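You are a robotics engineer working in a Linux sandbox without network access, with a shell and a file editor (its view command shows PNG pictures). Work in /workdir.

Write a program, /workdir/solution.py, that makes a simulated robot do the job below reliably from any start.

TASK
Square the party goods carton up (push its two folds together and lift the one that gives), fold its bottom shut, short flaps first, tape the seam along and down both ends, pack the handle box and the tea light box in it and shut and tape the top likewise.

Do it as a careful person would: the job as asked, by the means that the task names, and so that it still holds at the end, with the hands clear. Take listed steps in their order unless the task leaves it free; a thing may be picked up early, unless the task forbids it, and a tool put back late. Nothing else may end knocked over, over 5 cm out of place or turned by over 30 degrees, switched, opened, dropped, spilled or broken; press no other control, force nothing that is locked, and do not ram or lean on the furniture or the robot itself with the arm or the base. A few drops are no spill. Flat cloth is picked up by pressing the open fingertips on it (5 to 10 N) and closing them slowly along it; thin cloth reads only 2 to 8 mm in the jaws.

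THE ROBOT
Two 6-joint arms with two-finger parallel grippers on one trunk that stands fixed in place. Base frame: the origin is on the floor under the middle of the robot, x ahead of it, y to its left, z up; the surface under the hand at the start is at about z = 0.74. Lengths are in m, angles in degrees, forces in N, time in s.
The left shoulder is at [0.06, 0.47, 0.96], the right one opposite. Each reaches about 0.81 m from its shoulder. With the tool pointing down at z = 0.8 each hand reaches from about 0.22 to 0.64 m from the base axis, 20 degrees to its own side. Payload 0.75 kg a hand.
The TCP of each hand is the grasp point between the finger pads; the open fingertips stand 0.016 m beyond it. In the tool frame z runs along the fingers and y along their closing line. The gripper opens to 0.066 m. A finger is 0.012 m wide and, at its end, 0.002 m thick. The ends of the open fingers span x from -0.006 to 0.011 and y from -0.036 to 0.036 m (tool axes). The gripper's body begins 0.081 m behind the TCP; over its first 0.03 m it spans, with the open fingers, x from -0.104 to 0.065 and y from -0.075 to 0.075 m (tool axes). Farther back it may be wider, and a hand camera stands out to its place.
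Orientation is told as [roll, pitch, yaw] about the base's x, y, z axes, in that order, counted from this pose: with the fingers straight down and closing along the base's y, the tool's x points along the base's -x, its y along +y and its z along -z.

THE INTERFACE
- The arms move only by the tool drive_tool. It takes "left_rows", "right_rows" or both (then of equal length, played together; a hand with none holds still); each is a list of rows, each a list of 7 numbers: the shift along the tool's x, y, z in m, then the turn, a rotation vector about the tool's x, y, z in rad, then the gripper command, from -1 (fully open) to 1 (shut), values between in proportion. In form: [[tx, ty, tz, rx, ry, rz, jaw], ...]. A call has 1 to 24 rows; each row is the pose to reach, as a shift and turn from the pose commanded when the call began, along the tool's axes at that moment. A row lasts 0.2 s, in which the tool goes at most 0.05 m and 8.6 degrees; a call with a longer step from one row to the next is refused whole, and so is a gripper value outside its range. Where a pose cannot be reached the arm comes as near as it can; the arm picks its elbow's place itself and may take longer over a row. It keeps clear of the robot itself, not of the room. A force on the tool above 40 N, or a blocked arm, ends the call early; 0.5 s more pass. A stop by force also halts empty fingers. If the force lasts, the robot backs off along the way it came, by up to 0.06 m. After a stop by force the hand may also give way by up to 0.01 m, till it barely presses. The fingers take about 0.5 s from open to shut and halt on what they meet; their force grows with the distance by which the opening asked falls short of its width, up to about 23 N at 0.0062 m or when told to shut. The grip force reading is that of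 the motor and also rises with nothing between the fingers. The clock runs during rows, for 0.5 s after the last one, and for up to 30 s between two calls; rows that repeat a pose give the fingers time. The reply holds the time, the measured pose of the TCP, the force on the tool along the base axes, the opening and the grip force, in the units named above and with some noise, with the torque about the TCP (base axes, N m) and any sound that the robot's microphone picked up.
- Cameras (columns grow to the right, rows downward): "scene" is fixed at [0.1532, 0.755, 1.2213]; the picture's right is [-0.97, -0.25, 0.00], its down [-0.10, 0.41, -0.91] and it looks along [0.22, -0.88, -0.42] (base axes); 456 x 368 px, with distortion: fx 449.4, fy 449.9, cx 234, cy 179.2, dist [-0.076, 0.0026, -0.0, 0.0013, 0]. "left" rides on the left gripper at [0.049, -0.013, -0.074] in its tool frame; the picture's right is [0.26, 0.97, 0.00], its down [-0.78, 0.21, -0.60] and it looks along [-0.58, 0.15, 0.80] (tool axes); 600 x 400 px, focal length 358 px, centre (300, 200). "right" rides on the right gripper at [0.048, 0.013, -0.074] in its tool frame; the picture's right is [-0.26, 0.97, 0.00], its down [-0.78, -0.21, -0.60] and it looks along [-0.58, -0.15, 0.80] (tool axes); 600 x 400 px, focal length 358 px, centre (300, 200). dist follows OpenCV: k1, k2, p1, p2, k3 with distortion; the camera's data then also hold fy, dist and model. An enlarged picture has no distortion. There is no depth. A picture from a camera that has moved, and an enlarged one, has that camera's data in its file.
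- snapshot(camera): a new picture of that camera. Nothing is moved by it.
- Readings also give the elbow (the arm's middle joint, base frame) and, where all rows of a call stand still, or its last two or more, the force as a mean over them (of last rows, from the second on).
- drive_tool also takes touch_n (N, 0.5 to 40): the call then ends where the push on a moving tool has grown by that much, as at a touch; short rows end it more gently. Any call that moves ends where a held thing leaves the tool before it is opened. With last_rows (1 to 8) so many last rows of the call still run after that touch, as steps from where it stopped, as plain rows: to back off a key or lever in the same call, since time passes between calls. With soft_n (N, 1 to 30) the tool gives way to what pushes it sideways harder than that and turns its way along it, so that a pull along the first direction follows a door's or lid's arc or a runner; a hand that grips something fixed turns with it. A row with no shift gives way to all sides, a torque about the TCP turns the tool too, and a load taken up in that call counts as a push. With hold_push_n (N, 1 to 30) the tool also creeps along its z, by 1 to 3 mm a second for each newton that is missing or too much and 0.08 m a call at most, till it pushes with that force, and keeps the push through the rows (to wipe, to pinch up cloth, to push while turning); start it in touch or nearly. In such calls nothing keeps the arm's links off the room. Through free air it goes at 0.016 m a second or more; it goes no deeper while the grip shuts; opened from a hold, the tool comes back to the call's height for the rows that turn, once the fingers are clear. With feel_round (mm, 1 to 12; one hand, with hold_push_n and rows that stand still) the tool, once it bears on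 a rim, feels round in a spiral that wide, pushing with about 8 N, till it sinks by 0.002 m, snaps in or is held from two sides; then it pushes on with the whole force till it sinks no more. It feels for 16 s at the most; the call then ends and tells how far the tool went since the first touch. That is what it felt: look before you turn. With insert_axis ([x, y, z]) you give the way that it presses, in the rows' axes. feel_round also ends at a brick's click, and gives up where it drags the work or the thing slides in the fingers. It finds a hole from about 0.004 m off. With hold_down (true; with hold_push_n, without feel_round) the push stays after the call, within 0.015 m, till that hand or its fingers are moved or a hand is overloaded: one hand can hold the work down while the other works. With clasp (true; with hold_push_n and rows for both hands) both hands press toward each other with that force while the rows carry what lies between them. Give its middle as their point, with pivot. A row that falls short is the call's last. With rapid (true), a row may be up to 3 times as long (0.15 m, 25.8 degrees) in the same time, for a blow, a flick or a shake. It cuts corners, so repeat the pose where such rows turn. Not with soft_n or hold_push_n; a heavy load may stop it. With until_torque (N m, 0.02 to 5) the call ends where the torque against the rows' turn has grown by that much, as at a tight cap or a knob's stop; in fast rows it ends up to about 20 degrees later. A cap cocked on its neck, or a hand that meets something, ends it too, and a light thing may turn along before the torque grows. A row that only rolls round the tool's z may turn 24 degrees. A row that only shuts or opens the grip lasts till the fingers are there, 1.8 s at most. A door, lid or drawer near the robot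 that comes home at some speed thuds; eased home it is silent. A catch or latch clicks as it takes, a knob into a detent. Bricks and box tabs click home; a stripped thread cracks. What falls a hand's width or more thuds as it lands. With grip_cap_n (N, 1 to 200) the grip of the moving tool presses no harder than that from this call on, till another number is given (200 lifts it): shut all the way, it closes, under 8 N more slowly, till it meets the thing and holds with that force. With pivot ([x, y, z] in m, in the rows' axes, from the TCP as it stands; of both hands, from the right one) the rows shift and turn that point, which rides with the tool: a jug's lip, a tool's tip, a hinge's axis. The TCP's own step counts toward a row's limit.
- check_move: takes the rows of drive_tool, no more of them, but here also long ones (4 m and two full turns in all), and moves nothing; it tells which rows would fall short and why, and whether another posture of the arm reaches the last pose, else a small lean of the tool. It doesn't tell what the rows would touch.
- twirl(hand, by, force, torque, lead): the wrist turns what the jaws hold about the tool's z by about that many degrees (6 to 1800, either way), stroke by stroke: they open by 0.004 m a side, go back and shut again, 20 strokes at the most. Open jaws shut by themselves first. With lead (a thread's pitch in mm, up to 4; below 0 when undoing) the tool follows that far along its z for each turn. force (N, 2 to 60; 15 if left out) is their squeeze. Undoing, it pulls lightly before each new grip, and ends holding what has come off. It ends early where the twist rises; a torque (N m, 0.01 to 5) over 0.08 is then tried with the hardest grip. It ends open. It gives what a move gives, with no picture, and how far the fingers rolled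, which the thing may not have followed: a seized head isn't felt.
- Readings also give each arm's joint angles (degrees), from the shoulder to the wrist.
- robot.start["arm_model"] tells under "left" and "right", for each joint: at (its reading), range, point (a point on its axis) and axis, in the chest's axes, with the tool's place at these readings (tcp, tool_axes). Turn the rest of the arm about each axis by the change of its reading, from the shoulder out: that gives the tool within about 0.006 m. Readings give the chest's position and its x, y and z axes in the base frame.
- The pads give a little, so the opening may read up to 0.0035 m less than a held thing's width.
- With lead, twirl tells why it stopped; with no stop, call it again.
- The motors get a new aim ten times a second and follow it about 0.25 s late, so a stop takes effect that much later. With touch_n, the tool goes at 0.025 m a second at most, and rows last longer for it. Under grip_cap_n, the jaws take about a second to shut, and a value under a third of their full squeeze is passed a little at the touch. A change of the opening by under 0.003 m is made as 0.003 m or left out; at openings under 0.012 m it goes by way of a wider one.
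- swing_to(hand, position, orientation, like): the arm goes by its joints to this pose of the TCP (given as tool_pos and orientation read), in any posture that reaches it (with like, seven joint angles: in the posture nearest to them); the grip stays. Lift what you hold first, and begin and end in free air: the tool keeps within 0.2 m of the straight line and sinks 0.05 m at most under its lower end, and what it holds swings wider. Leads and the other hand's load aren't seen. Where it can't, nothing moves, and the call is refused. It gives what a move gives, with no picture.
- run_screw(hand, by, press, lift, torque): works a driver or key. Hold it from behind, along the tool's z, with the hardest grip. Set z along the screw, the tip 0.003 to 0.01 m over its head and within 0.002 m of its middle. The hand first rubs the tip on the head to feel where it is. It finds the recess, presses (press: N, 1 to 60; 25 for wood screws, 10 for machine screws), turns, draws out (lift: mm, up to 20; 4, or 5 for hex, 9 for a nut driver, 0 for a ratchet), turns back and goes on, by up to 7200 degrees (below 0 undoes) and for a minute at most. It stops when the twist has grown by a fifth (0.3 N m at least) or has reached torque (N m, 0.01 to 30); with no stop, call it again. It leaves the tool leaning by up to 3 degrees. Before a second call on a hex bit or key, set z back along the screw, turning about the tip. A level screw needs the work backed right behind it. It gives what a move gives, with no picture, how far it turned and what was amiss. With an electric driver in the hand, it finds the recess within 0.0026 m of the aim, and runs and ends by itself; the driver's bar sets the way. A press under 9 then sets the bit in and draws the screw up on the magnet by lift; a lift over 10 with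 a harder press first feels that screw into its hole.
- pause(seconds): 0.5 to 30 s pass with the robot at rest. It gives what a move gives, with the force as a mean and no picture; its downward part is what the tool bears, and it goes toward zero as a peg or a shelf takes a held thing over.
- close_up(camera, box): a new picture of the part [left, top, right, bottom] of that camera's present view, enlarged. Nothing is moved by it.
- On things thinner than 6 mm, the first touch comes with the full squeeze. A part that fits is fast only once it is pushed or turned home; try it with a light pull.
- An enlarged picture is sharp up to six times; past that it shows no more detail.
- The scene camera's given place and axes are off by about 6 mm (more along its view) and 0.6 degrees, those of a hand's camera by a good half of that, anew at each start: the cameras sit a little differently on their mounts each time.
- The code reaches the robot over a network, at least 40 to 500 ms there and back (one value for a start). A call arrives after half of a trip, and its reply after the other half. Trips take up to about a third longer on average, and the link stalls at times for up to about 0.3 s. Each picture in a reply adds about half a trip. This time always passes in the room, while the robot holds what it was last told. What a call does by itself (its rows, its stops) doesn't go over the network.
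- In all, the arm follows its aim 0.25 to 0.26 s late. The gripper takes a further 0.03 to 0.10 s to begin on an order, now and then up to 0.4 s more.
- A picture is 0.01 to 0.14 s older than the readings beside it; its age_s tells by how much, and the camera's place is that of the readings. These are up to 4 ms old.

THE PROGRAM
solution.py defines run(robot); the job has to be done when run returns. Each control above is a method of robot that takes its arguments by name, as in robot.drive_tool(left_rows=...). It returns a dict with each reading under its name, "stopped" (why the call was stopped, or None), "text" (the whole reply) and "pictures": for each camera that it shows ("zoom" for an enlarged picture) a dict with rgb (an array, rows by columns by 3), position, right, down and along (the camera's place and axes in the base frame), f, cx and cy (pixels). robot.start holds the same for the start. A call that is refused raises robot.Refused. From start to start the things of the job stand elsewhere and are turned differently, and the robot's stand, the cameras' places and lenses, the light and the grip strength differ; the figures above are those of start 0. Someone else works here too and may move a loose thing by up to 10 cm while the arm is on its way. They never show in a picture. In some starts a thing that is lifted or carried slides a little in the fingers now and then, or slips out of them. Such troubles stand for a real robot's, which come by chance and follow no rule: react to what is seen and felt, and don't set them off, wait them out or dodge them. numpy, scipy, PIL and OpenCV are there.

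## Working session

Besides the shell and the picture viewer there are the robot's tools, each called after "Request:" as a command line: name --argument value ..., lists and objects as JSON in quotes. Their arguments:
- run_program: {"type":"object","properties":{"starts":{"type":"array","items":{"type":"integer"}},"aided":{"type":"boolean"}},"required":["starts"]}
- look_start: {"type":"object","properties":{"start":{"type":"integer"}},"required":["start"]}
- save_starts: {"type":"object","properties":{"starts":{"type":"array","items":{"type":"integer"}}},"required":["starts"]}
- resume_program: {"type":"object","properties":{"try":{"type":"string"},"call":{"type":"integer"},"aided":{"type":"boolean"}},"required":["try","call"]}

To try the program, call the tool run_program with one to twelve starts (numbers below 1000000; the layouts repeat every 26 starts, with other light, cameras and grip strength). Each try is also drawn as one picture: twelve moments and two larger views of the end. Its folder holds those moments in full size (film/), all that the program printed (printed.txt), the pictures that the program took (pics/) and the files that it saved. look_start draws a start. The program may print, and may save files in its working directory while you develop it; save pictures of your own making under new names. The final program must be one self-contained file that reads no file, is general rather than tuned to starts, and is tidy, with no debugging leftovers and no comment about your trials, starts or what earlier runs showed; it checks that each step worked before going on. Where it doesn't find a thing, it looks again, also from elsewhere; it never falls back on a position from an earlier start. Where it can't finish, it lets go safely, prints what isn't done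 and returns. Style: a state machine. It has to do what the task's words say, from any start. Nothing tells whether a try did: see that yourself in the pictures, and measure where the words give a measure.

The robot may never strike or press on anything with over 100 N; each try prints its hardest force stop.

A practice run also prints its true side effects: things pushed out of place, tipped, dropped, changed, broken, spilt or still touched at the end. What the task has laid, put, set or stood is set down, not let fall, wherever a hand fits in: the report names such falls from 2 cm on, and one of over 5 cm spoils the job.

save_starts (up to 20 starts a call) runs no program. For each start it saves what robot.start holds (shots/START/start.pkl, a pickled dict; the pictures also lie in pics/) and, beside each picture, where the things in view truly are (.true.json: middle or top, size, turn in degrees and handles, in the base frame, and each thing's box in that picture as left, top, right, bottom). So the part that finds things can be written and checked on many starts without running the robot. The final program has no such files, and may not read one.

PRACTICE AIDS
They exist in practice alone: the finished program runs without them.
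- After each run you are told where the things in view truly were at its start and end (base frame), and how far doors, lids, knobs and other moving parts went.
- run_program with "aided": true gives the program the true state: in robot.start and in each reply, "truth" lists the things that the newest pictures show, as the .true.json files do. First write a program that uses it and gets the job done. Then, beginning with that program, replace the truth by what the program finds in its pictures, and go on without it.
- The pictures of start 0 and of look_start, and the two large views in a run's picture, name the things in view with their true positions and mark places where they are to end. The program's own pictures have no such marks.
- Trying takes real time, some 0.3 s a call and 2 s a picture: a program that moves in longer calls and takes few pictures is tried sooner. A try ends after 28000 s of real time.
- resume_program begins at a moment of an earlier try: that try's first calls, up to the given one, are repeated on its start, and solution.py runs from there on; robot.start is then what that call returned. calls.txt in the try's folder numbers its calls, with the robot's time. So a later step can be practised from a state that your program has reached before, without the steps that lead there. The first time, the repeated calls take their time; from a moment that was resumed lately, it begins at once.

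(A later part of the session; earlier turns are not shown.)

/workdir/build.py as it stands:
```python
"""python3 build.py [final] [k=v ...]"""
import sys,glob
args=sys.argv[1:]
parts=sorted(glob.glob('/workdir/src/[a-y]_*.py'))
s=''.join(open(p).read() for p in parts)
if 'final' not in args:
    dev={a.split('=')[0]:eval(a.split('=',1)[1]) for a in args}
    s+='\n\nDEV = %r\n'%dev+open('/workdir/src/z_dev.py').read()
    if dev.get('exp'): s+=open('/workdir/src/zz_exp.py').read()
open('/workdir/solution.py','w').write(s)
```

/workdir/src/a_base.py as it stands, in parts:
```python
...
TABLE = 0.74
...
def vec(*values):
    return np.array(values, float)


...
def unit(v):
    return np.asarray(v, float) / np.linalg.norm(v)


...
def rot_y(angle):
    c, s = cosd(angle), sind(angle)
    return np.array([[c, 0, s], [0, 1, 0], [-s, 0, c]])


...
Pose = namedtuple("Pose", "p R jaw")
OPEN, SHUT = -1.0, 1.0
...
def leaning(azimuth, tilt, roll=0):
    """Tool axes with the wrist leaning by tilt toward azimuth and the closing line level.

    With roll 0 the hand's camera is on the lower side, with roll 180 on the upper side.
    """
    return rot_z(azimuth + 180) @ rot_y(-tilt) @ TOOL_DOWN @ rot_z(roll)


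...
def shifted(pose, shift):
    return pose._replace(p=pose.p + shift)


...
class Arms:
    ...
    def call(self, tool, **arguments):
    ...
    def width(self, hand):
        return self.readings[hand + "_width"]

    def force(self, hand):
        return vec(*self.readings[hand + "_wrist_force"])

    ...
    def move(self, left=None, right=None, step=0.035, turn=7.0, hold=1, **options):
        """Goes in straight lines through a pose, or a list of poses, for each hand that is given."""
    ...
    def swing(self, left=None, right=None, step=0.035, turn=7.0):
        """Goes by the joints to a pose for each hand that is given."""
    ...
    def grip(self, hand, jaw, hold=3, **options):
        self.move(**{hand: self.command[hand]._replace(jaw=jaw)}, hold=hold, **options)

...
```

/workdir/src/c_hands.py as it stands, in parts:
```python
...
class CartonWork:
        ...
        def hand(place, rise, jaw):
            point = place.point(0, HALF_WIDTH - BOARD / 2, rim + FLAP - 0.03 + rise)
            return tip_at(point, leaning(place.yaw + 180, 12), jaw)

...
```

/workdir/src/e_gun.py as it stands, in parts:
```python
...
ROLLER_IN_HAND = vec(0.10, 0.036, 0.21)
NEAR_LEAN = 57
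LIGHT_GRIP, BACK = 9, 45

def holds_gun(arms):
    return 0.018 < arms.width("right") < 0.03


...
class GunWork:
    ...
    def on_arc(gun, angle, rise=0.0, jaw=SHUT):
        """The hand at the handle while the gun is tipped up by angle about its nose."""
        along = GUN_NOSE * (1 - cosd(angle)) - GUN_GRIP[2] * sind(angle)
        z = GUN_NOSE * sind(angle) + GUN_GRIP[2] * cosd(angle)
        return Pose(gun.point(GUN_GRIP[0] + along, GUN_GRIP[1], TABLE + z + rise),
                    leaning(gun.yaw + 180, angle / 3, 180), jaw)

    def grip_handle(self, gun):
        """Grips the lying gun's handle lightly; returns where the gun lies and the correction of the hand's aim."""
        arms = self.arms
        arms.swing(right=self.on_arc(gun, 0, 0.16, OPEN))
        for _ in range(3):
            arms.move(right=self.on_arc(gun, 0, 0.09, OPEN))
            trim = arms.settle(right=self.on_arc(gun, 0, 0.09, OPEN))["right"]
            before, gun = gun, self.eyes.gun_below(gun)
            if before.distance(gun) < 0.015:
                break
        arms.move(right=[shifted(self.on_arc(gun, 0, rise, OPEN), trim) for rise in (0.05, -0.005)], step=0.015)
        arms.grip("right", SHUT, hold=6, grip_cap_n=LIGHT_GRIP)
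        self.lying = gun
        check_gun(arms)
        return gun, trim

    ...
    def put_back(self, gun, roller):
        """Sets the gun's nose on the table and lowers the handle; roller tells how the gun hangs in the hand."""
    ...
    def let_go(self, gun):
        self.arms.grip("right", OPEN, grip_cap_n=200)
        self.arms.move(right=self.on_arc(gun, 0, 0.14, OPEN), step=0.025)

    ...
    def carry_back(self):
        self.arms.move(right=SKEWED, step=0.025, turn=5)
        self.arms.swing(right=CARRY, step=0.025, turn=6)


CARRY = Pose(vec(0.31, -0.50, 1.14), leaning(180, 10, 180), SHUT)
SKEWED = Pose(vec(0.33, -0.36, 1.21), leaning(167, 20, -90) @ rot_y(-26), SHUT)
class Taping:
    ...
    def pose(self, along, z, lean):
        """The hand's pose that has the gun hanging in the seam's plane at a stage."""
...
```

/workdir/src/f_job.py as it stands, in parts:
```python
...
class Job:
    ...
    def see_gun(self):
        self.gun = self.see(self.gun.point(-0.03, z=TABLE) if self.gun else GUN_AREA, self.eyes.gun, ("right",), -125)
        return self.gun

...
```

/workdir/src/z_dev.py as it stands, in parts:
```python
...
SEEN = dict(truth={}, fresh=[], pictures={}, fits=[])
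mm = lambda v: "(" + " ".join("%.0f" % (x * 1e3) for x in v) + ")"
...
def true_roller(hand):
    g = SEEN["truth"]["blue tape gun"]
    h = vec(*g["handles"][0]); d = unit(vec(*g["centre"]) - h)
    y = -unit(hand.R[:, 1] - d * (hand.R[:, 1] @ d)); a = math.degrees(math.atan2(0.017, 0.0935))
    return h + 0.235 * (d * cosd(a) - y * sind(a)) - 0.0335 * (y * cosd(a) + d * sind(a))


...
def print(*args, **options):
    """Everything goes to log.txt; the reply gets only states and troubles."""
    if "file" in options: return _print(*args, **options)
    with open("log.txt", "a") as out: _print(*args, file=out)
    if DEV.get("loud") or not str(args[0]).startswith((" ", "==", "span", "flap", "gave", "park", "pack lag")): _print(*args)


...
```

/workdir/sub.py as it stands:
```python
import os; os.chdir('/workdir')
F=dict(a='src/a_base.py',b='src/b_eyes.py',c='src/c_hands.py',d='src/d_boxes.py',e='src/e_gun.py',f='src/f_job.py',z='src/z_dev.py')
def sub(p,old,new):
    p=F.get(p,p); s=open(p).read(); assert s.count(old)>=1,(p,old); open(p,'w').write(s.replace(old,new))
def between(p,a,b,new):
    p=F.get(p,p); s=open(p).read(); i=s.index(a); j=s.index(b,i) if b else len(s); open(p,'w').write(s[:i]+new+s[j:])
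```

Request:
run_program --starts '[2,7,21,17]' --aided true

```text
start 2: the program ran to its end; ended at 158 s after 84 calls; force stops 0; side effects: none; picture: runs/123_start2/film.png
truly, at the start (base frame, m): party goods carton middle [0.436, -0.219, 0.742], turned -75.0 degrees; handle box middle [0.358, 0.029, 0.759], turned -85.0 degrees; party goods carton inside top [0.383, -0.233, 0.828], turned -75.0 degrees; tea light box middle [0.5, 0.042, 0.758], turned -49.0 degrees; party goods carton back bottom flap middle [0.379, -0.41, 0.752], turned to 0.0 degrees (shut 90.0, open 0.0); party goods carton back wall middle [0.479, -0.384, 0.752], turned to 178.0 degrees (shut 90.0, open 0.0); party goods carton front bottom flap middle [0.335, -0.246, 0.742], turned to 0.0 degrees (shut 90.0, open 0.0); party goods carton left bottom flap middle [0.33, -0.211, 0.749], turned to 0.0 degrees (shut 90.0, open 0.0); party goods carton left wall middle [0.427, -0.185, 0.749], turned to 2.0 degrees (shut 90.0, open 0.0); party goods carton back top flap middle [0.579, -0.357, 0.752], turned to 0.0 degrees (shut 90.0, open 0.0); party goods carton front top flap middle [0.536, -0.193, 0.742], turned to 0.0 degrees (shut 90.0, open 0.0); party goods carton left top flap middle [0.523, -0.16, 0.749], turned to 0.0 degrees (shut 90.0, open 0.0); blue tape gun middle [0.578, -0.618, 0.769], turned 28.0 degrees
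truly, at the end (base frame, m): party goods carton middle [0.436, -0.219, 0.742], turned -75.0 degrees; handle box middle [0.358, 0.029, 0.759], turned -85.0 degrees; party goods carton inside top [0.383, -0.233, 0.828], turned -75.0 degrees; tea light box middle [0.5, 0.042, 0.758], turned -49.0 degrees; blue tape gun middle [0.556, -0.624, 0.769], turned 26.0 degrees; party goods carton right bottom flap middle [0.391, -0.443, 0.745], turned to -0.0 degrees (shut 90.0, open 0.0); party goods carton right wall middle [0.488, -0.418, 0.745], turned to 2.0 degrees (shut 90.0, open 0.0); party goods carton back bottom flap middle [0.379, -0.41, 0.752], turned to 0.0 degrees (shut 90.0, open 0.0); party goods carton back wall middle [0.479, -0.384, 0.752], turned to 178.0 degrees (shut 90.0, open 0.0); party goods carton back top flap middle [0.579, -0.357, 0.752], turned to 0.0 degrees (shut 90.0, open 0.0); party goods carton left wall middle [0.427, -0.185, 0.749], turned to 2.0 degrees (shut 90.0, open 0.0); party goods carton left bottom flap middle [0.33, -0.211, 0.749], turned to 0.0 degrees (shut 90.0, open 0.0); party goods carton left top flap middle [0.523, -0.16, 0.749], turned to 0.0 degrees (shut 90.0, open 0.0); party goods carton front bottom flap middle [0.335, -0.246, 0.742], turned to 0.0 degrees (shut 90.0, open 0.0); party goods carton front top flap middle [0.536, -0.193, 0.742], turned to 0.0 degrees (shut 90.0, open 0.0)
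truly, parts that move: party goods carton back bottom flap turns from 90 (shut) to 0 (open) degrees: 0 at the start, 0 to 0 on the way, 0 at the end; party goods carton back wall turns from 90 (shut) to 0 (open) degrees: 178 at the start, 178 to 178 on the way, 178 at the end; party goods carton front bottom flap turns from 90 (shut) to 0 (open) degrees: 0 at the start, 0 to 0 on the way, 0 at the end; party goods carton left bottom flap turns from 90 (shut) to 0 (open) degrees: 0 at the start, 0 to 0 on the way, 0 at the end; party goods carton left wall turns from 90 (shut) to 0 (open) degrees: 2 at the start, 2 to 2 on the way, 2 at the end; party goods carton back top flap turns from 90 (shut) to 0 (open) degrees: 0 at the start, 0 to 0 on the way, 0 at the end; party goods carton front top flap turns from 90 (shut) to 0 (open) degrees: 0 at the start, 0 to 0 on the way, 0 at the end; party goods carton left top flap turns from 90 (shut) to 0 (open) degrees: 0 at the start, 0 to 0 on the way, 0 at the end

start 7: the program ran to its end; ended at 179 s after 97 calls; force stops 0; side effects: none; picture: runs/123_start7/film.png
truly, at the start (base frame, m): party goods carton middle [0.387, -0.025, 0.742], turned -90.0 degrees; handle box middle [0.359, 0.245, 0.759], turned -70.0 degrees; party goods carton inside top [0.332, -0.025, 0.828], turned -90.0 degrees; tea light box middle [0.573, 0.256, 0.758], turned 177.0 degrees; party goods carton left bottom flap middle [0.287, 0.011, 0.749], turned to 0.0 degrees (shut 90.0, open 0.0); party goods carton front bottom flap middle [0.283, -0.025, 0.742], turned to 0.0 degrees (shut 90.0, open 0.0); party goods carton back bottom flap middle [0.282, -0.194, 0.752], turned to 0.0 degrees (shut 90.0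, open 0.0); party goods carton left wall middle [0.387, 0.01, 0.749], turned to 2.0 degrees (shut 90.0, open 0.0); party goods carton back wall middle [0.386, -0.195, 0.752], turned to 178.0 degrees (shut 90.0, open 0.0); party goods carton left top flap middle [0.487, 0.009, 0.749], turned to 0.0 degrees (shut 90.0, open 0.0); party goods carton front top flap middle [0.491, -0.026, 0.742], turned to 0.0 degrees (shut 90.0, open 0.0); party goods carton back top flap middle [0.49, -0.196, 0.752], turned to 0.0 degrees (shut 90.0, open 0.0)
truly, at the end (base frame, m): party goods carton middle [0.387, -0.025, 0.742], turned -90.0 degrees; handle box middle [0.359, 0.245, 0.759], turned -70.0 degrees; party goods carton inside top [0.332, -0.025, 0.828], turned -90.0 degrees; tea light box middle [0.573, 0.256, 0.758], turned 177.0 degrees; blue tape gun middle [0.416, -0.527, 0.769], turned -3.0 degrees; party goods carton right wall middle [0.386, -0.23, 0.745], turned to 2.0 degrees (shut 90.0, open 0.0); party goods carton right bottom flap middle [0.286, -0.23, 0.745], turned to -0.0 degrees (shut 90.0, open 0.0); party goods carton left wall middle [0.387, 0.01, 0.749], turned to 2.0 degrees (shut 90.0, open 0.0); party goods carton left bottom flap middle [0.287, 0.011, 0.749], turned to 0.0 degrees (shut 90.0, open 0.0); party goods carton left top flap middle [0.487, 0.009, 0.749], turned to 0.0 degrees (shut 90.0, open 0.0); party goods carton back wall middle [0.386, -0.195, 0.752], turned to 178.0 degrees (shut 90.0, open 0.0); party goods carton back bottom flap middle [0.282, -0.194, 0.752], turned to 0.0 degrees (shut 90.0, open 0.0); party goods carton front bottom flap middle [0.283, -0.025, 0.742], turned to 0.0 degrees (shut 90.0, open 0.0); party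 goods carton back top flap middle [0.49, -0.196, 0.752], turned to 0.0 degrees (shut 90.0, open 0.0); party goods carton front top flap middle [0.491, -0.026, 0.742], turned to 0.0 degrees (shut 90.0, open 0.0)
truly, parts that move: party goods carton left bottom flap turns from 90 (shut) to 0 (open) degrees: 0 at the start, 0 to 0 on the way, 0 at the end; party goods carton front bottom flap turns from 90 (shut) to 0 (open) degrees: 0 at the start, 0 to 0 on the way, 0 at the end; party goods carton back bottom flap turns from 90 (shut) to 0 (open) degrees: 0 at the start, 0 to 0 on the way, 0 at the end; party goods carton left wall turns from 90 (shut) to 0 (open) degrees: 2 at the start, 2 to 2 on the way, 2 at the end; party goods carton back wall turns from 90 (shut) to 0 (open) degrees: 178 at the start, 178 to 178 on the way, 178 at the end; party goods carton left top flap turns from 90 (shut) to 0 (open) degrees: 0 at the start, 0 to 0 on the way, 0 at the end; party goods carton front top flap turns from 90 (shut) to 0 (open) degrees: 0 at the start, 0 to 0 on the way, 0 at the end; party goods carton back top flap turns from 90 (shut) to 0 (open) degrees: 0 at the start, 0 to 0 on the way, 0 at the end

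start 21: the program ran to its end; ended at 165 s after 88 calls; force stops 0; side effects: none; picture: runs/123_start21/film.png
truly, at the start (base frame, m): party goods carton middle [0.421, -0.072, 0.742], turned -70.0 degrees; handle box middle [0.527, 0.256, 0.759], turned -52.0 degrees; party goods carton inside top [0.37, -0.091, 0.828], turned -70.0 degrees; tea light box middle [0.654, 0.102, 0.758], turned 23.0 degrees; party goods carton front bottom flap middle [0.324, -0.108, 0.742], turned to 0.0 degrees (shut 90.0, open 0.0); party goods carton left wall middle [0.409, -0.039, 0.749], turned to 2.0 degrees (shut 90.0, open 0.0); party goods carton left bottom flap middle [0.315, -0.074, 0.749], turned to 0.0 degrees (shut 90.0, open 0.0); party goods carton back wall middle [0.48, -0.231, 0.752], turned to 178.0 degrees (shut 90.0, open 0.0); party goods carton back bottom flap middle [0.383, -0.267, 0.752], turned to 0.0 degrees (shut 90.0, open 0.0); party goods carton front top flap middle [0.518, -0.035, 0.742], turned to 0.0 degrees (shut 90.0, open 0.0); party goods carton left top flap middle [0.502, -0.004, 0.749], turned to 0.0 degrees (shut 90.0, open 0.0); party goods carton back top flap middle [0.578, -0.194, 0.752], turned to 0.0 degrees (shut 90.0, open 0.0); carton leaflet middle [0.78, -0.219, 0.873], turned -91.0 degrees
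truly, at the end (base frame, m): party goods carton middle [0.421, -0.072, 0.742], turned -70.0 degrees; handle box middle [0.527, 0.256, 0.759], turned -52.0 degrees; party goods carton inside top [0.37, -0.091, 0.828], turned -70.0 degrees; tea light box middle [0.654, 0.102, 0.758], turned 23.0 degrees; blue tape gun middle [0.531, -0.603, 0.769], turned 20.0 degrees; party goods carton left wall middle [0.409, -0.039, 0.749], turned to 2.0 degrees (shut 90.0, open 0.0); party goods carton left bottom flap middle [0.315, -0.074, 0.749], turned to 0.0 degrees (shut 90.0, open 0.0); party goods carton left top flap middle [0.502, -0.004, 0.749], turned to 0.0 degrees (shut 90.0, open 0.0); party goods carton front bottom flap middle [0.324, -0.108, 0.742], turned to 0.0 degrees (shut 90.0, open 0.0); party goods carton front top flap middle [0.518, -0.035, 0.742], turned to 0.0 degrees (shut 90.0, open 0.0); party goods carton back bottom flap middle [0.383, -0.267, 0.752], turned to 0.0 degrees (shut 90.0, open 0.0); party goods carton back wall middle [0.48, -0.231, 0.752], turned to 178.0 degrees (shut 90.0, open 0.0)
truly, parts that move: party goods carton front bottom flap turns from 90 (shut) to 0 (open) degrees: 0 at the start, 0 to 0 on the way, 0 at the end; party goods carton left wall turns from 90 (shut) to 0 (open) degrees: 2 at the start, 2 to 2 on the way, 2 at the end; party goods carton left bottom flap turns from 90 (shut) to 0 (open) degrees: 0 at the start, 0 to 0 on the way, 0 at the end; party goods carton back wall turns from 90 (shut) to 0 (open) degrees: 178 at the start, 178 to 178 on the way, 178 at the end; party goods carton back bottom flap turns from 90 (shut) to 0 (open) degrees: 0 at the start, 0 to 0 on the way, 0 at the end; party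 goods carton front top flap turns from 90 (shut) to 0 (open) degrees: 0 at the start, 0 to 0 on the way, 0 at the end; party goods carton left top flap turns from 90 (shut) to 0 (open) degrees: 0 at the start, 0 to 0 on the way, 0 at the end; party goods carton back top flap turns from 90 (shut) to 0 (open) degrees: 0 at the start, 0 to 0 on the way, 0 at the end

start 17: the program ran to its end; ended at 176 s after 82 calls; force stops 0; side effects: none; picture: runs/123_start17/film.png
truly, at the start (base frame, m): party goods carton middle [0.404, -0.048, 0.742], turned -80.0 degrees; handle box middle [0.32, 0.164, 0.759], turned 39.0 degrees; party goods carton inside top [0.35, -0.057, 0.828], turned -80.0 degrees; tea light box middle [0.522, 0.239, 0.758], turned -4.0 degrees; party goods carton back bottom flap middle [0.33, -0.233, 0.752], turned to 0.0 degrees (shut 90.0, open 0.0); party goods carton front bottom flap middle [0.302, -0.065, 0.742], turned to 0.0 degrees (shut 90.0, open 0.0); party goods carton left bottom flap middle [0.3, -0.03, 0.749], turned to 0.0 degrees (shut 90.0, open 0.0); party goods carton back wall middle [0.433, -0.216, 0.752], turned to 178.0 degrees (shut 90.0, open 0.0); party goods carton left wall middle [0.398, -0.014, 0.749], turned to 2.0 degrees (shut 90.0, open 0.0); party goods carton back top flap middle [0.535, -0.198, 0.752], turned to 0.0 degrees (shut 90.0, open 0.0); party goods carton front top flap middle [0.507, -0.031, 0.742], turned to 0.0 degrees (shut 90.0, open 0.0); party goods carton left top flap middle [0.497, 0.003, 0.749], turned to 0.0 degrees (shut 90.0, open 0.0); blue tape gun middle [0.404, -0.501, 0.769], turned 10.0 degrees
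truly, at the end (base frame, m): party goods carton middle [0.404, -0.048, 0.742], turned -80.0 degrees; handle box middle [0.32, 0.164, 0.759], turned 39.0 degrees; party goods carton inside top [0.35, -0.057, 0.828], turned -80.0 degrees; tea light box middle [0.522, 0.239, 0.758], turned -4.0 degrees; blue tape gun middle [0.385, -0.493, 0.769], turned 14.0 degrees; party goods carton back bottom flap middle [0.33, -0.233, 0.752], turned to 0.0 degrees (shut 90.0, open 0.0); party goods carton left wall middle [0.398, -0.014, 0.749], turned to 2.0 degrees (shut 90.0, open 0.0); party goods carton left bottom flap middle [0.3, -0.03, 0.749], turned to 0.0 degrees (shut 90.0, open 0.0); party goods carton front bottom flap middle [0.302, -0.065, 0.742], turned to 0.0 degrees (shut 90.0, open 0.0); party goods carton left top flap middle [0.497, 0.003, 0.749], turned to 0.0 degrees (shut 90.0, open 0.0); party goods carton back wall middle [0.433, -0.216, 0.752], turned to 178.0 degrees (shut 90.0, open 0.0); party goods carton front top flap middle [0.507, -0.031, 0.742], turned to 0.0 degrees (shut 90.0, open 0.0); party goods carton back top flap middle [0.535, -0.198, 0.752], turned to 0.0 degrees (shut 90.0, open 0.0)
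truly, parts that move: party goods carton back bottom flap turns from 90 (shut) to 0 (open) degrees: 0 at the start, 0 to 0 on the way, 0 at the end; party goods carton front bottom flap turns from 90 (shut) to 0 (open) degrees: 0 at the start, 0 to 0 on the way, 0 at the end; party goods carton left bottom flap turns from 90 (shut) to 0 (open) degrees: 0 at the start, 0 to 0 on the way, 0 at the end; party goods carton back wall turns from 90 (shut) to 0 (open) degrees: 178 at the start, 178 to 178 on the way, 178 at the end; party goods carton left wall turns from 90 (shut) to 0 (open) degrees: 2 at the start, 2 to 2 on the way, 2 at the end; party goods carton back top flap turns from 90 (shut) to 0 (open) degrees: 0 at the start, 0 to 0 on the way, 0 at the end; party goods carton front top flap turns from 90 (shut) to 0 (open) degrees: 0 at the start, 0 to 0 on the way, 0 at the end; party goods carton left top flap turns from 90 (shut) to 0 (open) degrees: 0 at the start, 0 to 0 on the way, 0 at the end
```

```bash
cd /workdir; for d in runs/123_*; do echo $d; grep skew $d/log.txt | cut -c1-150; done
```

```text
runs/123_start17
  cap 5 up 50 skew 18 elev 56 h 196 cmd 204 handle 209 lean 16 roller z 13 (78 37 212) hdl (7 -2 -12) w23.4 F6
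     lifted skew 6 elev 65 h 276 cmd 288 handle 289 lean 18 roller z 75 (35 43 222) hdl (12 0 -10) w21.7 F27
  cap 4 up 50 skew 19 elev 55 h 196 cmd 205 handle 207 lean 16 roller z 13 (79 30 211) hdl (2 -1 -11) w24.1 F6
     lifted skew 14 elev 57 h 274 cmd 288 handle 285 lean 18 roller z 87 (61 41 216) hdl (3 0 -11) w21.7 F28
  cap 3 up 50 skew 16 elev 58 h 204 cmd 211 handle 209 lean 16 roller z 8 (62 30 221) hdl (-2 1 -6) w25.5 F4
     lifted skew 16 elev 55 h 275 cmd 288 handle 279 lean 18 roller z 85 (63 39 219) hdl (-4 1 -6) w21.7 F26
  cap 9 up 50 skew 32 elev 42 h 195 cmd 205 handle 210 lean 15 roller z 51 (124 36 183) hdl (-1 -1 -16) w22.0 F8
     lifted skew 32 elev 40 h 274 cmd 288 handle 289 lean 18 roller z 138 (122 39 183) hdl (-0 0 -16) w21.7 F27
runs/123_start2
  cap 5 up 50 skew 22 elev 52 h 196 cmd 207 handle 207 lean 16 roller z 20 (92 34 208) hdl (6 -3 -10) w23.0 F6
     lifted skew 15 elev 56 h 264 cmd 288 handle 276 lean 18 roller z 78 (70 32 217) hdl (8 -2 -10) w21.6 F33
  cap 4 up 50 skew 24 elev 49 h 189 cmd 201 handle 198 lean 16 roller z 19 (95 48 203) hdl (1 -5 -9) w24.0 F5
     lifted skew 15 elev 56 h 265 cmd 288 handle 274 lean 19 roller z 77 (65 31 219) hdl (4 -2 -8) w21.6 F33
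  cap 3 up 50 skew 33 elev 42 h 185 cmd 201 handle 200 lean 16 roller z 42 (128 33 182) hdl (2 -4 -15) w23.5 F4
     lifted skew 32 elev 40 h 263 cmd 288 handle 278 lean 18 roller z 127 (128 33 183) hdl (2 -4 -15) w23.0 F31
  cap 9 up 50 skew 34 elev 41 h 187 cmd 204 handle 202 lean 16 roller z 47 (135 33 182) hdl (5 -3 -14) w21.8 F10
     lifted skew 34 elev 38 h 264 cmd 288 handle 278 lean 18 roller z 132 (136 33 182) hdl (5 -2 -13) w21.6 F33
runs/123_start21
  cap 5 up 50 skew 20 elev 54 h 191 cmd 206 handle 204 lean 16 roller z 12 (88 24 210) hdl (7 -2 -12) w24.5 F6
     lifted skew -1 elev 72 h 263 cmd 288 handle 275 lean 18 roller z 49 (13 28 228) hdl (15 -0 -8) w21.8 F20
  cap 4 up 50 skew 23 elev 51 h 194 cmd 211 handle 197 lean 16 roller z 12 (94 26 215) hdl (2 -1 -3) w25.2 F5
     lifted skew 0 elev 71 h 264 cmd 288 handle 268 lean 18 roller z 43 (8 29 234) hdl (7 -0 -2) w21.8 F20
  cap 3 up 50 skew 21 elev 53 h 189 cmd 204 handle 199 lean 16 roller z 9 (89 24 211) hdl (4 -2 -10) w25.7 F3
     lifted skew 2 elev 69 h 264 cmd 288 handle 275 lean 18 roller z 53 (20 29 227) hdl (11 -0 -8) w21.8 F20
  cap 9 up 50 skew 22 elev 52 h 193 cmd 208 handle 207 lean 16 roller z 19 (96 23 208) hdl (9 -0 -12) w21.9 F8
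     lifted skew 17 elev 54 h 267 cmd 288 handle 281 lean 18 roller z 88 (80 26 214) hdl (10 -0 -12) w21.8 F21
runs/123_start7
  cap 5 up 50 skew 22 elev 52 h 193 cmd 207 handle 204 lean 15 roller z 16 (94 25 208) hdl (4 -4 -10) w24.0 F5
     lifted skew -2 elev 73 h 270 cmd 288 handle 280 lean 18 roller z 53 (7 25 230) hdl (13 -3 -6) w21.8 F20
  cap 4 up 50 skew 21 elev 53 h 198 cmd 208 handle 203 lean 15 roller z 14 (84 30 213) hdl (-2 -3 -6) w25.3 F5
     lifted skew 4 elev 68 h 272 cmd 288 handle 278 lean 18 roller z 59 (20 24 229) hdl (3 -3 -6) w21.8 F18
  cap 3 up 50 skew 21 elev 53 h 198 cmd 207 handle 206 lean 15 roller z 16 (82 31 211) hdl (-1 -3 -9) w24.4 F5
     lifted skew 3 elev 68 h 270 cmd 288 handle 280 lean 18 roller z 59 (19 25 227) hdl (5 -3 -9) w21.8 F19
  cap 9 up 50 skew 31 elev 44 h 196 cmd 208 handle 210 lean 15 roller z 45 (122 23 188) hdl (0 -2 -15) w22.0 F7
     lifted skew 31 elev 41 h 271 cmd 288 handle 285 lean 18 roller z 128 (121 24 188) hdl (0 -2 -15) w21.8 F19
```

```bash
cd /workdir; cat > src/zz_exp.py <<'EOF'


def experiment(job):
    global LIGHT_GRIP
    arms, work = job.arms, job.gun_work
    home = job.see_gun()
    def state(tag):
        SEEN["fresh"] = []; arms.call("snapshot", camera="right"); hand = arms.pose("right")
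        g = SEEN["truth"]["blue tape gun"]; h = vec(*g["handles"][0]); dw = true_roller(hand) - h; d = dw @ hand.R
        r = (true_roller(hand) - hand.p) @ hand.R
        print(" ", tag, "skew %.0f (%.0f) elev %.0f lean %.0f roller z %.0f %s hdl %s w%.1f F%.0f" % (math.degrees(math.atan2(d[0], d[2])), math.degrees(math.atan2(r[0], r[2])), math.degrees(math.asin(-unit(dw)[2])),
              math.degrees(math.acos(-hand.R[2, 2])), (true_roller(hand)[2] - TABLE) * 1e3, mm(r), mm((h - hand.p) @ hand.R), arms.width("right") * 1e3, arms.readings["right_gripper_force"]), arms.force("right"))
    for cap, more in ((12, 32), (9, 30)):
        LIGHT_GRIP = 5
        gun, trim = work.grip_handle(job.see_gun())
        arms.move(right=[shifted(work.on_arc(gun, a, 0.006), trim) for a in range(5, 51, 5)], step=0.015, hold=0); state("up")
        arms.grip("right", SHUT, grip_cap_n=200)
        arms.move(right=shifted(work.on_arc(gun, 60, 0.07), vec(-0.03, 0, 0)), step=0.02, turn=4); state("   lifted")
        arms.move(right=CARRY, step=0.025, turn=5)
        arms.swing(right=Pose(SKEWED.p, leaning(167, 20, -90) @ rot_y(-more), SHUT), step=0.025, turn=6); state("   skewed")
        arms.grip("right", SHUT, hold=4, grip_cap_n=cap); state("   cap %d" % cap)
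        arms.grip("right", SHUT, hold=3, grip_cap_n=200); state("   hard")
        LIGHT_GRIP = 9
        work.carry_back(); state("   back")
        if holds_gun(arms): work.put_back(home, ROLLER_IN_HAND)
        else: work.let_go(gun)
EOF
python3 build.py exp=1
```

```text
(no output)
```

Request:
run_program --starts '[2,7,21]' --aided true

```text
start 2: the program ran to its end; ended at 138 s after 66 calls; force stops 0; side effects: none; picture: runs/124_start2/film.png
truly, at the start (base frame, m): party goods carton middle [0.436, -0.219, 0.742], turned -75.0 degrees; handle box middle [0.358, 0.029, 0.759], turned -85.0 degrees; party goods carton inside top [0.383, -0.233, 0.828], turned -75.0 degrees; tea light box middle [0.5, 0.042, 0.758], turned -49.0 degrees; party goods carton back bottom flap middle [0.379, -0.41, 0.752], turned to 0.0 degrees (shut 90.0, open 0.0); party goods carton back wall middle [0.479, -0.384, 0.752], turned to 178.0 degrees (shut 90.0, open 0.0); party goods carton front bottom flap middle [0.335, -0.246, 0.742], turned to 0.0 degrees (shut 90.0, open 0.0); party goods carton left bottom flap middle [0.33, -0.211, 0.749], turned to 0.0 degrees (shut 90.0, open 0.0); party goods carton left wall middle [0.427, -0.185, 0.749], turned to 2.0 degrees (shut 90.0, open 0.0); party goods carton back top flap middle [0.579, -0.357, 0.752], turned to 0.0 degrees (shut 90.0, open 0.0); party goods carton front top flap middle [0.536, -0.193, 0.742], turned to 0.0 degrees (shut 90.0, open 0.0); party goods carton left top flap middle [0.523, -0.16, 0.749], turned to 0.0 degrees (shut 90.0, open 0.0); blue tape gun middle [0.578, -0.618, 0.769], turned 28.0 degrees
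truly, at the end (base frame, m): party goods carton middle [0.436, -0.219, 0.742], turned -75.0 degrees; handle box middle [0.358, 0.029, 0.759], turned -85.0 degrees; party goods carton inside top [0.383, -0.233, 0.828], turned -75.0 degrees; tea light box middle [0.5, 0.042, 0.758], turned -49.0 degrees; blue tape gun middle [0.554, -0.627, 0.769], turned 24.0 degrees; party goods carton right bottom flap middle [0.391, -0.443, 0.745], turned to -0.0 degrees (shut 90.0, open 0.0); party goods carton right wall middle [0.488, -0.418, 0.745], turned to 2.0 degrees (shut 90.0, open 0.0); party goods carton back bottom flap middle [0.379, -0.41, 0.752], turned to 0.0 degrees (shut 90.0, open 0.0); party goods carton back wall middle [0.479, -0.384, 0.752], turned to 178.0 degrees (shut 90.0, open 0.0); party goods carton back top flap middle [0.579, -0.357, 0.752], turned to 0.0 degrees (shut 90.0, open 0.0); party goods carton left wall middle [0.427, -0.185, 0.749], turned to 2.0 degrees (shut 90.0, open 0.0); party goods carton left bottom flap middle [0.33, -0.211, 0.749], turned to 0.0 degrees (shut 90.0, open 0.0); party goods carton left top flap middle [0.523, -0.16, 0.749], turned to 0.0 degrees (shut 90.0, open 0.0); party goods carton front bottom flap middle [0.335, -0.246, 0.742], turned to 0.0 degrees (shut 90.0, open 0.0); party goods carton front top flap middle [0.536, -0.193, 0.742], turned to 0.0 degrees (shut 90.0, open 0.0)
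truly, parts that move: party goods carton back bottom flap turns from 90 (shut) to 0 (open) degrees: 0 at the start, 0 to 0 on the way, 0 at the end; party goods carton back wall turns from 90 (shut) to 0 (open) degrees: 178 at the start, 178 to 178 on the way, 178 at the end; party goods carton front bottom flap turns from 90 (shut) to 0 (open) degrees: 0 at the start, 0 to 0 on the way, 0 at the end; party goods carton left bottom flap turns from 90 (shut) to 0 (open) degrees: 0 at the start, 0 to 0 on the way, 0 at the end; party goods carton left wall turns from 90 (shut) to 0 (open) degrees: 2 at the start, 2 to 2 on the way, 2 at the end; party goods carton back top flap turns from 90 (shut) to 0 (open) degrees: 0 at the start, 0 to 0 on the way, 0 at the end; party goods carton front top flap turns from 90 (shut) to 0 (open) degrees: 0 at the start, 0 to 0 on the way, 0 at the end; party goods carton left top flap turns from 90 (shut) to 0 (open) degrees: 0 at the start, 0 to 0 on the way, 0 at the end

start 7: the program ran to its end; ended at 151 s after 78 calls; force stops 0; side effects: none; picture: runs/124_start7/film.png
truly, at the start (base frame, m): party goods carton middle [0.387, -0.025, 0.742], turned -90.0 degrees; handle box middle [0.359, 0.245, 0.759], turned -70.0 degrees; party goods carton inside top [0.332, -0.025, 0.828], turned -90.0 degrees; tea light box middle [0.573, 0.256, 0.758], turned 177.0 degrees; party goods carton left bottom flap middle [0.287, 0.011, 0.749], turned to 0.0 degrees (shut 90.0, open 0.0); party goods carton front bottom flap middle [0.283, -0.025, 0.742], turned to 0.0 degrees (shut 90.0, open 0.0); party goods carton back bottom flap middle [0.282, -0.194, 0.752], turned to 0.0 degrees (shut 90.0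, open 0.0); party goods carton left wall middle [0.387, 0.01, 0.749], turned to 2.0 degrees (shut 90.0, open 0.0); party goods carton back wall middle [0.386, -0.195, 0.752], turned to 178.0 degrees (shut 90.0, open 0.0); party goods carton left top flap middle [0.487, 0.009, 0.749], turned to 0.0 degrees (shut 90.0, open 0.0); party goods carton front top flap middle [0.491, -0.026, 0.742], turned to 0.0 degrees (shut 90.0, open 0.0); party goods carton back top flap middle [0.49, -0.196, 0.752], turned to 0.0 degrees (shut 90.0, open 0.0)
truly, at the end (base frame, m): party goods carton middle [0.387, -0.025, 0.742], turned -90.0 degrees; handle box middle [0.359, 0.245, 0.759], turned -70.0 degrees; party goods carton inside top [0.332, -0.025, 0.828], turned -90.0 degrees; tea light box middle [0.573, 0.256, 0.758], turned 177.0 degrees; blue tape gun middle [0.425, -0.527, 0.769], turned -3.0 degrees; party goods carton right wall middle [0.386, -0.23, 0.745], turned to 2.0 degrees (shut 90.0, open 0.0); party goods carton left wall middle [0.387, 0.01, 0.749], turned to 2.0 degrees (shut 90.0, open 0.0); party goods carton right bottom flap middle [0.286, -0.23, 0.745], turned to -0.0 degrees (shut 90.0, open 0.0); party goods carton left bottom flap middle [0.287, 0.011, 0.749], turned to 0.0 degrees (shut 90.0, open 0.0); party goods carton left top flap middle [0.487, 0.009, 0.749], turned to 0.0 degrees (shut 90.0, open 0.0); party goods carton back wall middle [0.386, -0.195, 0.752], turned to 178.0 degrees (shut 90.0, open 0.0); party goods carton back bottom flap middle [0.282, -0.194, 0.752], turned to 0.0 degrees (shut 90.0, open 0.0); party goods carton front bottom flap middle [0.283, -0.025, 0.742], turned to 0.0 degrees (shut 90.0, open 0.0); party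 goods carton back top flap middle [0.49, -0.196, 0.752], turned to 0.0 degrees (shut 90.0, open 0.0); party goods carton front top flap middle [0.491, -0.026, 0.742], turned to 0.0 degrees (shut 90.0, open 0.0)
truly, parts that move: party goods carton left bottom flap turns from 90 (shut) to 0 (open) degrees: 0 at the start, 0 to 0 on the way, 0 at the end; party goods carton front bottom flap turns from 90 (shut) to 0 (open) degrees: 0 at the start, 0 to 0 on the way, 0 at the end; party goods carton back bottom flap turns from 90 (shut) to 0 (open) degrees: 0 at the start, 0 to 0 on the way, 0 at the end; party goods carton left wall turns from 90 (shut) to 0 (open) degrees: 2 at the start, 2 to 2 on the way, 2 at the end; party goods carton back wall turns from 90 (shut) to 0 (open) degrees: 178 at the start, 178 to 178 on the way, 178 at the end; party goods carton left top flap turns from 90 (shut) to 0 (open) degrees: 0 at the start, 0 to 0 on the way, 0 at the end; party goods carton front top flap turns from 90 (shut) to 0 (open) degrees: 0 at the start, 0 to 0 on the way, 0 at the end; party goods carton back top flap turns from 90 (shut) to 0 (open) degrees: 0 at the start, 0 to 0 on the way, 0 at the end

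start 21: the program ran to its end; ended at 141 s after 67 calls; force stops 0; side effects: none; picture: runs/124_start21/film.png
truly, at the start (base frame, m): party goods carton middle [0.421, -0.072, 0.742], turned -70.0 degrees; handle box middle [0.527, 0.256, 0.759], turned -52.0 degrees; party goods carton inside top [0.37, -0.091, 0.828], turned -70.0 degrees; tea light box middle [0.654, 0.102, 0.758], turned 23.0 degrees; party goods carton front bottom flap middle [0.324, -0.108, 0.742], turned to 0.0 degrees (shut 90.0, open 0.0); party goods carton left wall middle [0.409, -0.039, 0.749], turned to 2.0 degrees (shut 90.0, open 0.0); party goods carton left bottom flap middle [0.315, -0.074, 0.749], turned to 0.0 degrees (shut 90.0, open 0.0); party goods carton back wall middle [0.48, -0.231, 0.752], turned to 178.0 degrees (shut 90.0, open 0.0); party goods carton back bottom flap middle [0.383, -0.267, 0.752], turned to 0.0 degrees (shut 90.0, open 0.0); party goods carton front top flap middle [0.518, -0.035, 0.742], turned to 0.0 degrees (shut 90.0, open 0.0); party goods carton left top flap middle [0.502, -0.004, 0.749], turned to 0.0 degrees (shut 90.0, open 0.0); party goods carton back top flap middle [0.578, -0.194, 0.752], turned to 0.0 degrees (shut 90.0, open 0.0); carton leaflet middle [0.78, -0.219, 0.873], turned -91.0 degrees
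truly, at the end (base frame, m): party goods carton middle [0.421, -0.072, 0.742], turned -70.0 degrees; handle box middle [0.527, 0.256, 0.759], turned -52.0 degrees; party goods carton inside top [0.37, -0.091, 0.828], turned -70.0 degrees; tea light box middle [0.654, 0.102, 0.758], turned 23.0 degrees; blue tape gun middle [0.535, -0.601, 0.769], turned 21.0 degrees; party goods carton left wall middle [0.409, -0.039, 0.749], turned to 2.0 degrees (shut 90.0, open 0.0); party goods carton left bottom flap middle [0.315, -0.074, 0.749], turned to 0.0 degrees (shut 90.0, open 0.0); party goods carton left top flap middle [0.502, -0.004, 0.749], turned to 0.0 degrees (shut 90.0, open 0.0); party goods carton front bottom flap middle [0.324, -0.108, 0.742], turned to 0.0 degrees (shut 90.0, open 0.0); party goods carton front top flap middle [0.518, -0.035, 0.742], turned to 0.0 degrees (shut 90.0, open 0.0); party goods carton back bottom flap middle [0.383, -0.267, 0.752], turned to 0.0 degrees (shut 90.0, open 0.0); party goods carton back wall middle [0.48, -0.231, 0.752], turned to 178.0 degrees (shut 90.0, open 0.0)
truly, parts that move: party goods carton front bottom flap turns from 90 (shut) to 0 (open) degrees: 0 at the start, 0 to 0 on the way, 0 at the end; party goods carton left wall turns from 90 (shut) to 0 (open) degrees: 2 at the start, 2 to 2 on the way, 2 at the end; party goods carton left bottom flap turns from 90 (shut) to 0 (open) degrees: 0 at the start, 0 to 0 on the way, 0 at the end; party goods carton back wall turns from 90 (shut) to 0 (open) degrees: 178 at the start, 178 to 178 on the way, 178 at the end; party goods carton back bottom flap turns from 90 (shut) to 0 (open) degrees: 0 at the start, 0 to 0 on the way, 0 at the end; party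 goods carton front top flap turns from 90 (shut) to 0 (open) degrees: 0 at the start, 0 to 0 on the way, 0 at the end; party goods carton left top flap turns from 90 (shut) to 0 (open) degrees: 0 at the start, 0 to 0 on the way, 0 at the end; party goods carton back top flap turns from 90 (shut) to 0 (open) degrees: 0 at the start, 0 to 0 on the way, 0 at the end
```

```bash
cd /workdir; for d in runs/124_*; do echo $d; grep skew $d/log.txt | cut -c1-150; done
```

```text
runs/124_start2
  up skew 35 (38) elev 39 lean 15 roller z 53 (135 32 170) hdl (0 -3 -22) w23.0 F7 [-2.7  1.1 -7. ]
     lifted skew 35 (38) elev 37 lean 18 roller z 139 (134 33 171) hdl (-1 -4 -21) w22.6 F31 [ 3.1 -1.9 -8.6]
     skewed skew 37 (41) elev 80 lean 36 roller z 246 (142 37 166) hdl (0 -2 -21) w22.3 F31 [ 3.1  0.2 -1.7]
     cap 12 skew 37 (41) elev 80 lean 36 roller z 246 (142 38 166) hdl (-0 -2 -20) w22.6 F14 [ 1.4  1.4 -5.6]
     hard skew 37 (41) elev 80 lean 36 roller z 246 (142 39 166) hdl (0 -2 -20) w22.3 F32 [ 1.6  0.5 -4.6]
     back skew 35 (38) elev 45 lean 10 roller z 254 (132 38 170) hdl (-1 -2 -22) w22.3 F32 [ 2.1  0.4 -1.2]
  up skew 34 (37) elev 40 lean 16 roller z 52 (135 31 179) hdl (4 -4 -16) w23.3 F7 [-3.   2.5 -6.2]
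     lifted skew 34 (37) elev 38 lean 18 roller z 134 (134 33 180) hdl (3 -4 -15) w22.8 F31 [ 3.5 -0.5 -9.1]
     skewed skew 37 (40) elev 79 lean 34 roller z 239 (144 38 174) hdl (4 -1 -14) w22.6 F31 [ 1.4  0.4 -7.2]
     cap 9 skew 37 (40) elev 81 lean 35 roller z 238 (145 52 171) hdl (5 -2 -13) w22.8 F11 [ 3.2 -0.7 -3.6]
     hard skew 37 (40) elev 82 lean 35 roller z 238 (143 53 171) hdl (5 -2 -14) w22.6 F32 [ 1.5  1.3 -6.5]
     back skew 35 (38) elev 44 lean 10 roller z 251 (136 53 174) hdl (3 -3 -15) w22.6 F32 [-1.8  0.1 -3.7]
runs/124_start21
  up skew 20 (24) elev 54 lean 16 roller z 10 (91 25 209) hdl (9 -2 -13) w24.1 F5 [-1.8  2.  -6. ]
     lifted skew 18 (21) elev 54 lean 18 roller z 86 (82 21 213) hdl (10 -1 -12) w23.5 F20 [ 1.  -1.  -9.2]
     skewed skew 26 (29) elev 79 lean 36 roller z 234 (111 30 199) hdl (6 -2 -12) w21.9 F21 [ 0.3 -0.3 -7.5]
     cap 12 skew 26 (29) elev 78 lean 36 roller z 235 (110 31 200) hdl (7 -2 -12) w21.9 F13 [ 0.8  0.4 -8.3]
     hard skew 26 (29) elev 78 lean 36 roller z 237 (111 30 199) hdl (6 -1 -12) w21.9 F21 [ 2.4 -0.8 -4.4]
     back skew 5 (9) elev 74 lean 10 roller z 182 (35 24 228) hdl (16 -3 -8) w21.8 F21 [ 1.   0.6 -1.4]
  up skew 23 (26) elev 51 lean 16 roller z 15 (99 23 207) hdl (8 -1 -11) w23.3 F6 [-1.3  1.8 -6.8]
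     lifted skew -10 (-5) elev 80 lean 18 roller z 41 (-20 32 227) hdl (19 -1 -5) w21.8 F18 [ 1.5 -0.3 -9. ]
     skewed skew 2 (5) elev 61 lean 35 roller z 253 (20 35 227) hdl (13 -2 -7) w21.8 F18 [ 2.3  0.5 -4.3]
     cap 9 skew 15 (18) elev 75 lean 35 roller z 236 (71 49 216) hdl (9 -2 -8) w23.1 F9 [-1.3  0.3 -9.3]
     hard skew 15 (18) elev 74 lean 35 roller z 236 (70 49 217) hdl (10 -2 -7) w23.0 F21 [ 2.4  0.7 -4.3]
     back skew 3 (7) elev 75 lean 10 roller z 175 (28 25 233) hdl (14 -1 -3) w21.8 F18 [ 2.1  1.  -0.9]
runs/124_start7
  up skew 22 (24) elev 52 lean 15 roller z 18 (91 31 208) hdl (1 -3 -9) w23.3 F5 [-1.6  0.3 -7.2]
     lifted skew -3 (-1) elev 75 lean 18 roller z 51 (-3 24 229) hdl (11 -2 -7) w21.8 F20 [ 3.1 -0.8 -9.2]
     skewed skew 3 (5) elev 61 lean 36 roller z 248 (22 43 230) hdl (9 -1 -3) w21.8 F20 [ 1.  -0.1 -6.5]
     cap 12 skew 18 (20) elev 75 lean 36 roller z 231 (79 43 219) hdl (6 -0 -2) w22.0 F12 [ 2.5  0.6 -2.8]
     hard skew 18 (20) elev 74 lean 37 roller z 232 (79 43 219) hdl (6 -0 -2) w21.8 F20 [ 4.4 -0.5 -0.8]
     back skew 8 (10) elev 72 lean 10 roller z 175 (40 22 232) hdl (8 -2 -2) w21.8 F19 [-0.8  0.2 -1.4]
  up skew 21 (23) elev 53 lean 15 roller z 18 (88 35 209) hdl (2 -3 -9) w23.1 F5 [-1.7  0.7 -6.6]
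     lifted skew -3 (-0) elev 74 lean 18 roller z 53 (-0 23 229) hdl (11 -2 -7) w21.8 F18 [ 2.  -0.5 -9. ]
     skewed skew 5 (7) elev 65 lean 34 roller z 247 (29 42 224) hdl (8 -0 -8) w21.8 F17 [ 2.3 -1.  -4.7]
     cap 9 skew 19 (21) elev 79 lean 34 roller z 232 (80 51 211) hdl (3 -1 -8) w22.7 F9 [ 1.2 -0.4 -7.2]
     hard skew 19 (21) elev 78 lean 34 roller z 233 (80 50 212) hdl (4 -1 -7) w22.4 F20 [ 1.6 -0.2 -4.8]
     back skew 6 (8) elev 74 lean 10 roller z 171 (32 22 234) hdl (8 -3 -1) w21.8 F19 [ 0.8 -0.2 -0.9]
```

```bash
cd /workdir; python3 - <<'EOF'
from sub import *
sub('e', "for rise in (0.05, -0.005)], step=0.015)", "for rise in (0.05, DEPTH)], step=0.015)")
sub('e', "LIGHT_GRIP, BACK = 9, 45", "LIGHT_GRIP, BACK, DEPTH = 9, 45, 0.002")
EOF
sed -i 's/for cap, more in ((12, 32), (9, 30)):/for cap, more in ((10, 32), (10, 32), (10, 32)):/; s/; state("   lifted")//; s/; state("   skewed")//; s/; state("   cap %d" % cap)//; s/; state("   back")//' src/zz_exp.py; python3 build.py exp=1
```

```text
(no output)
```

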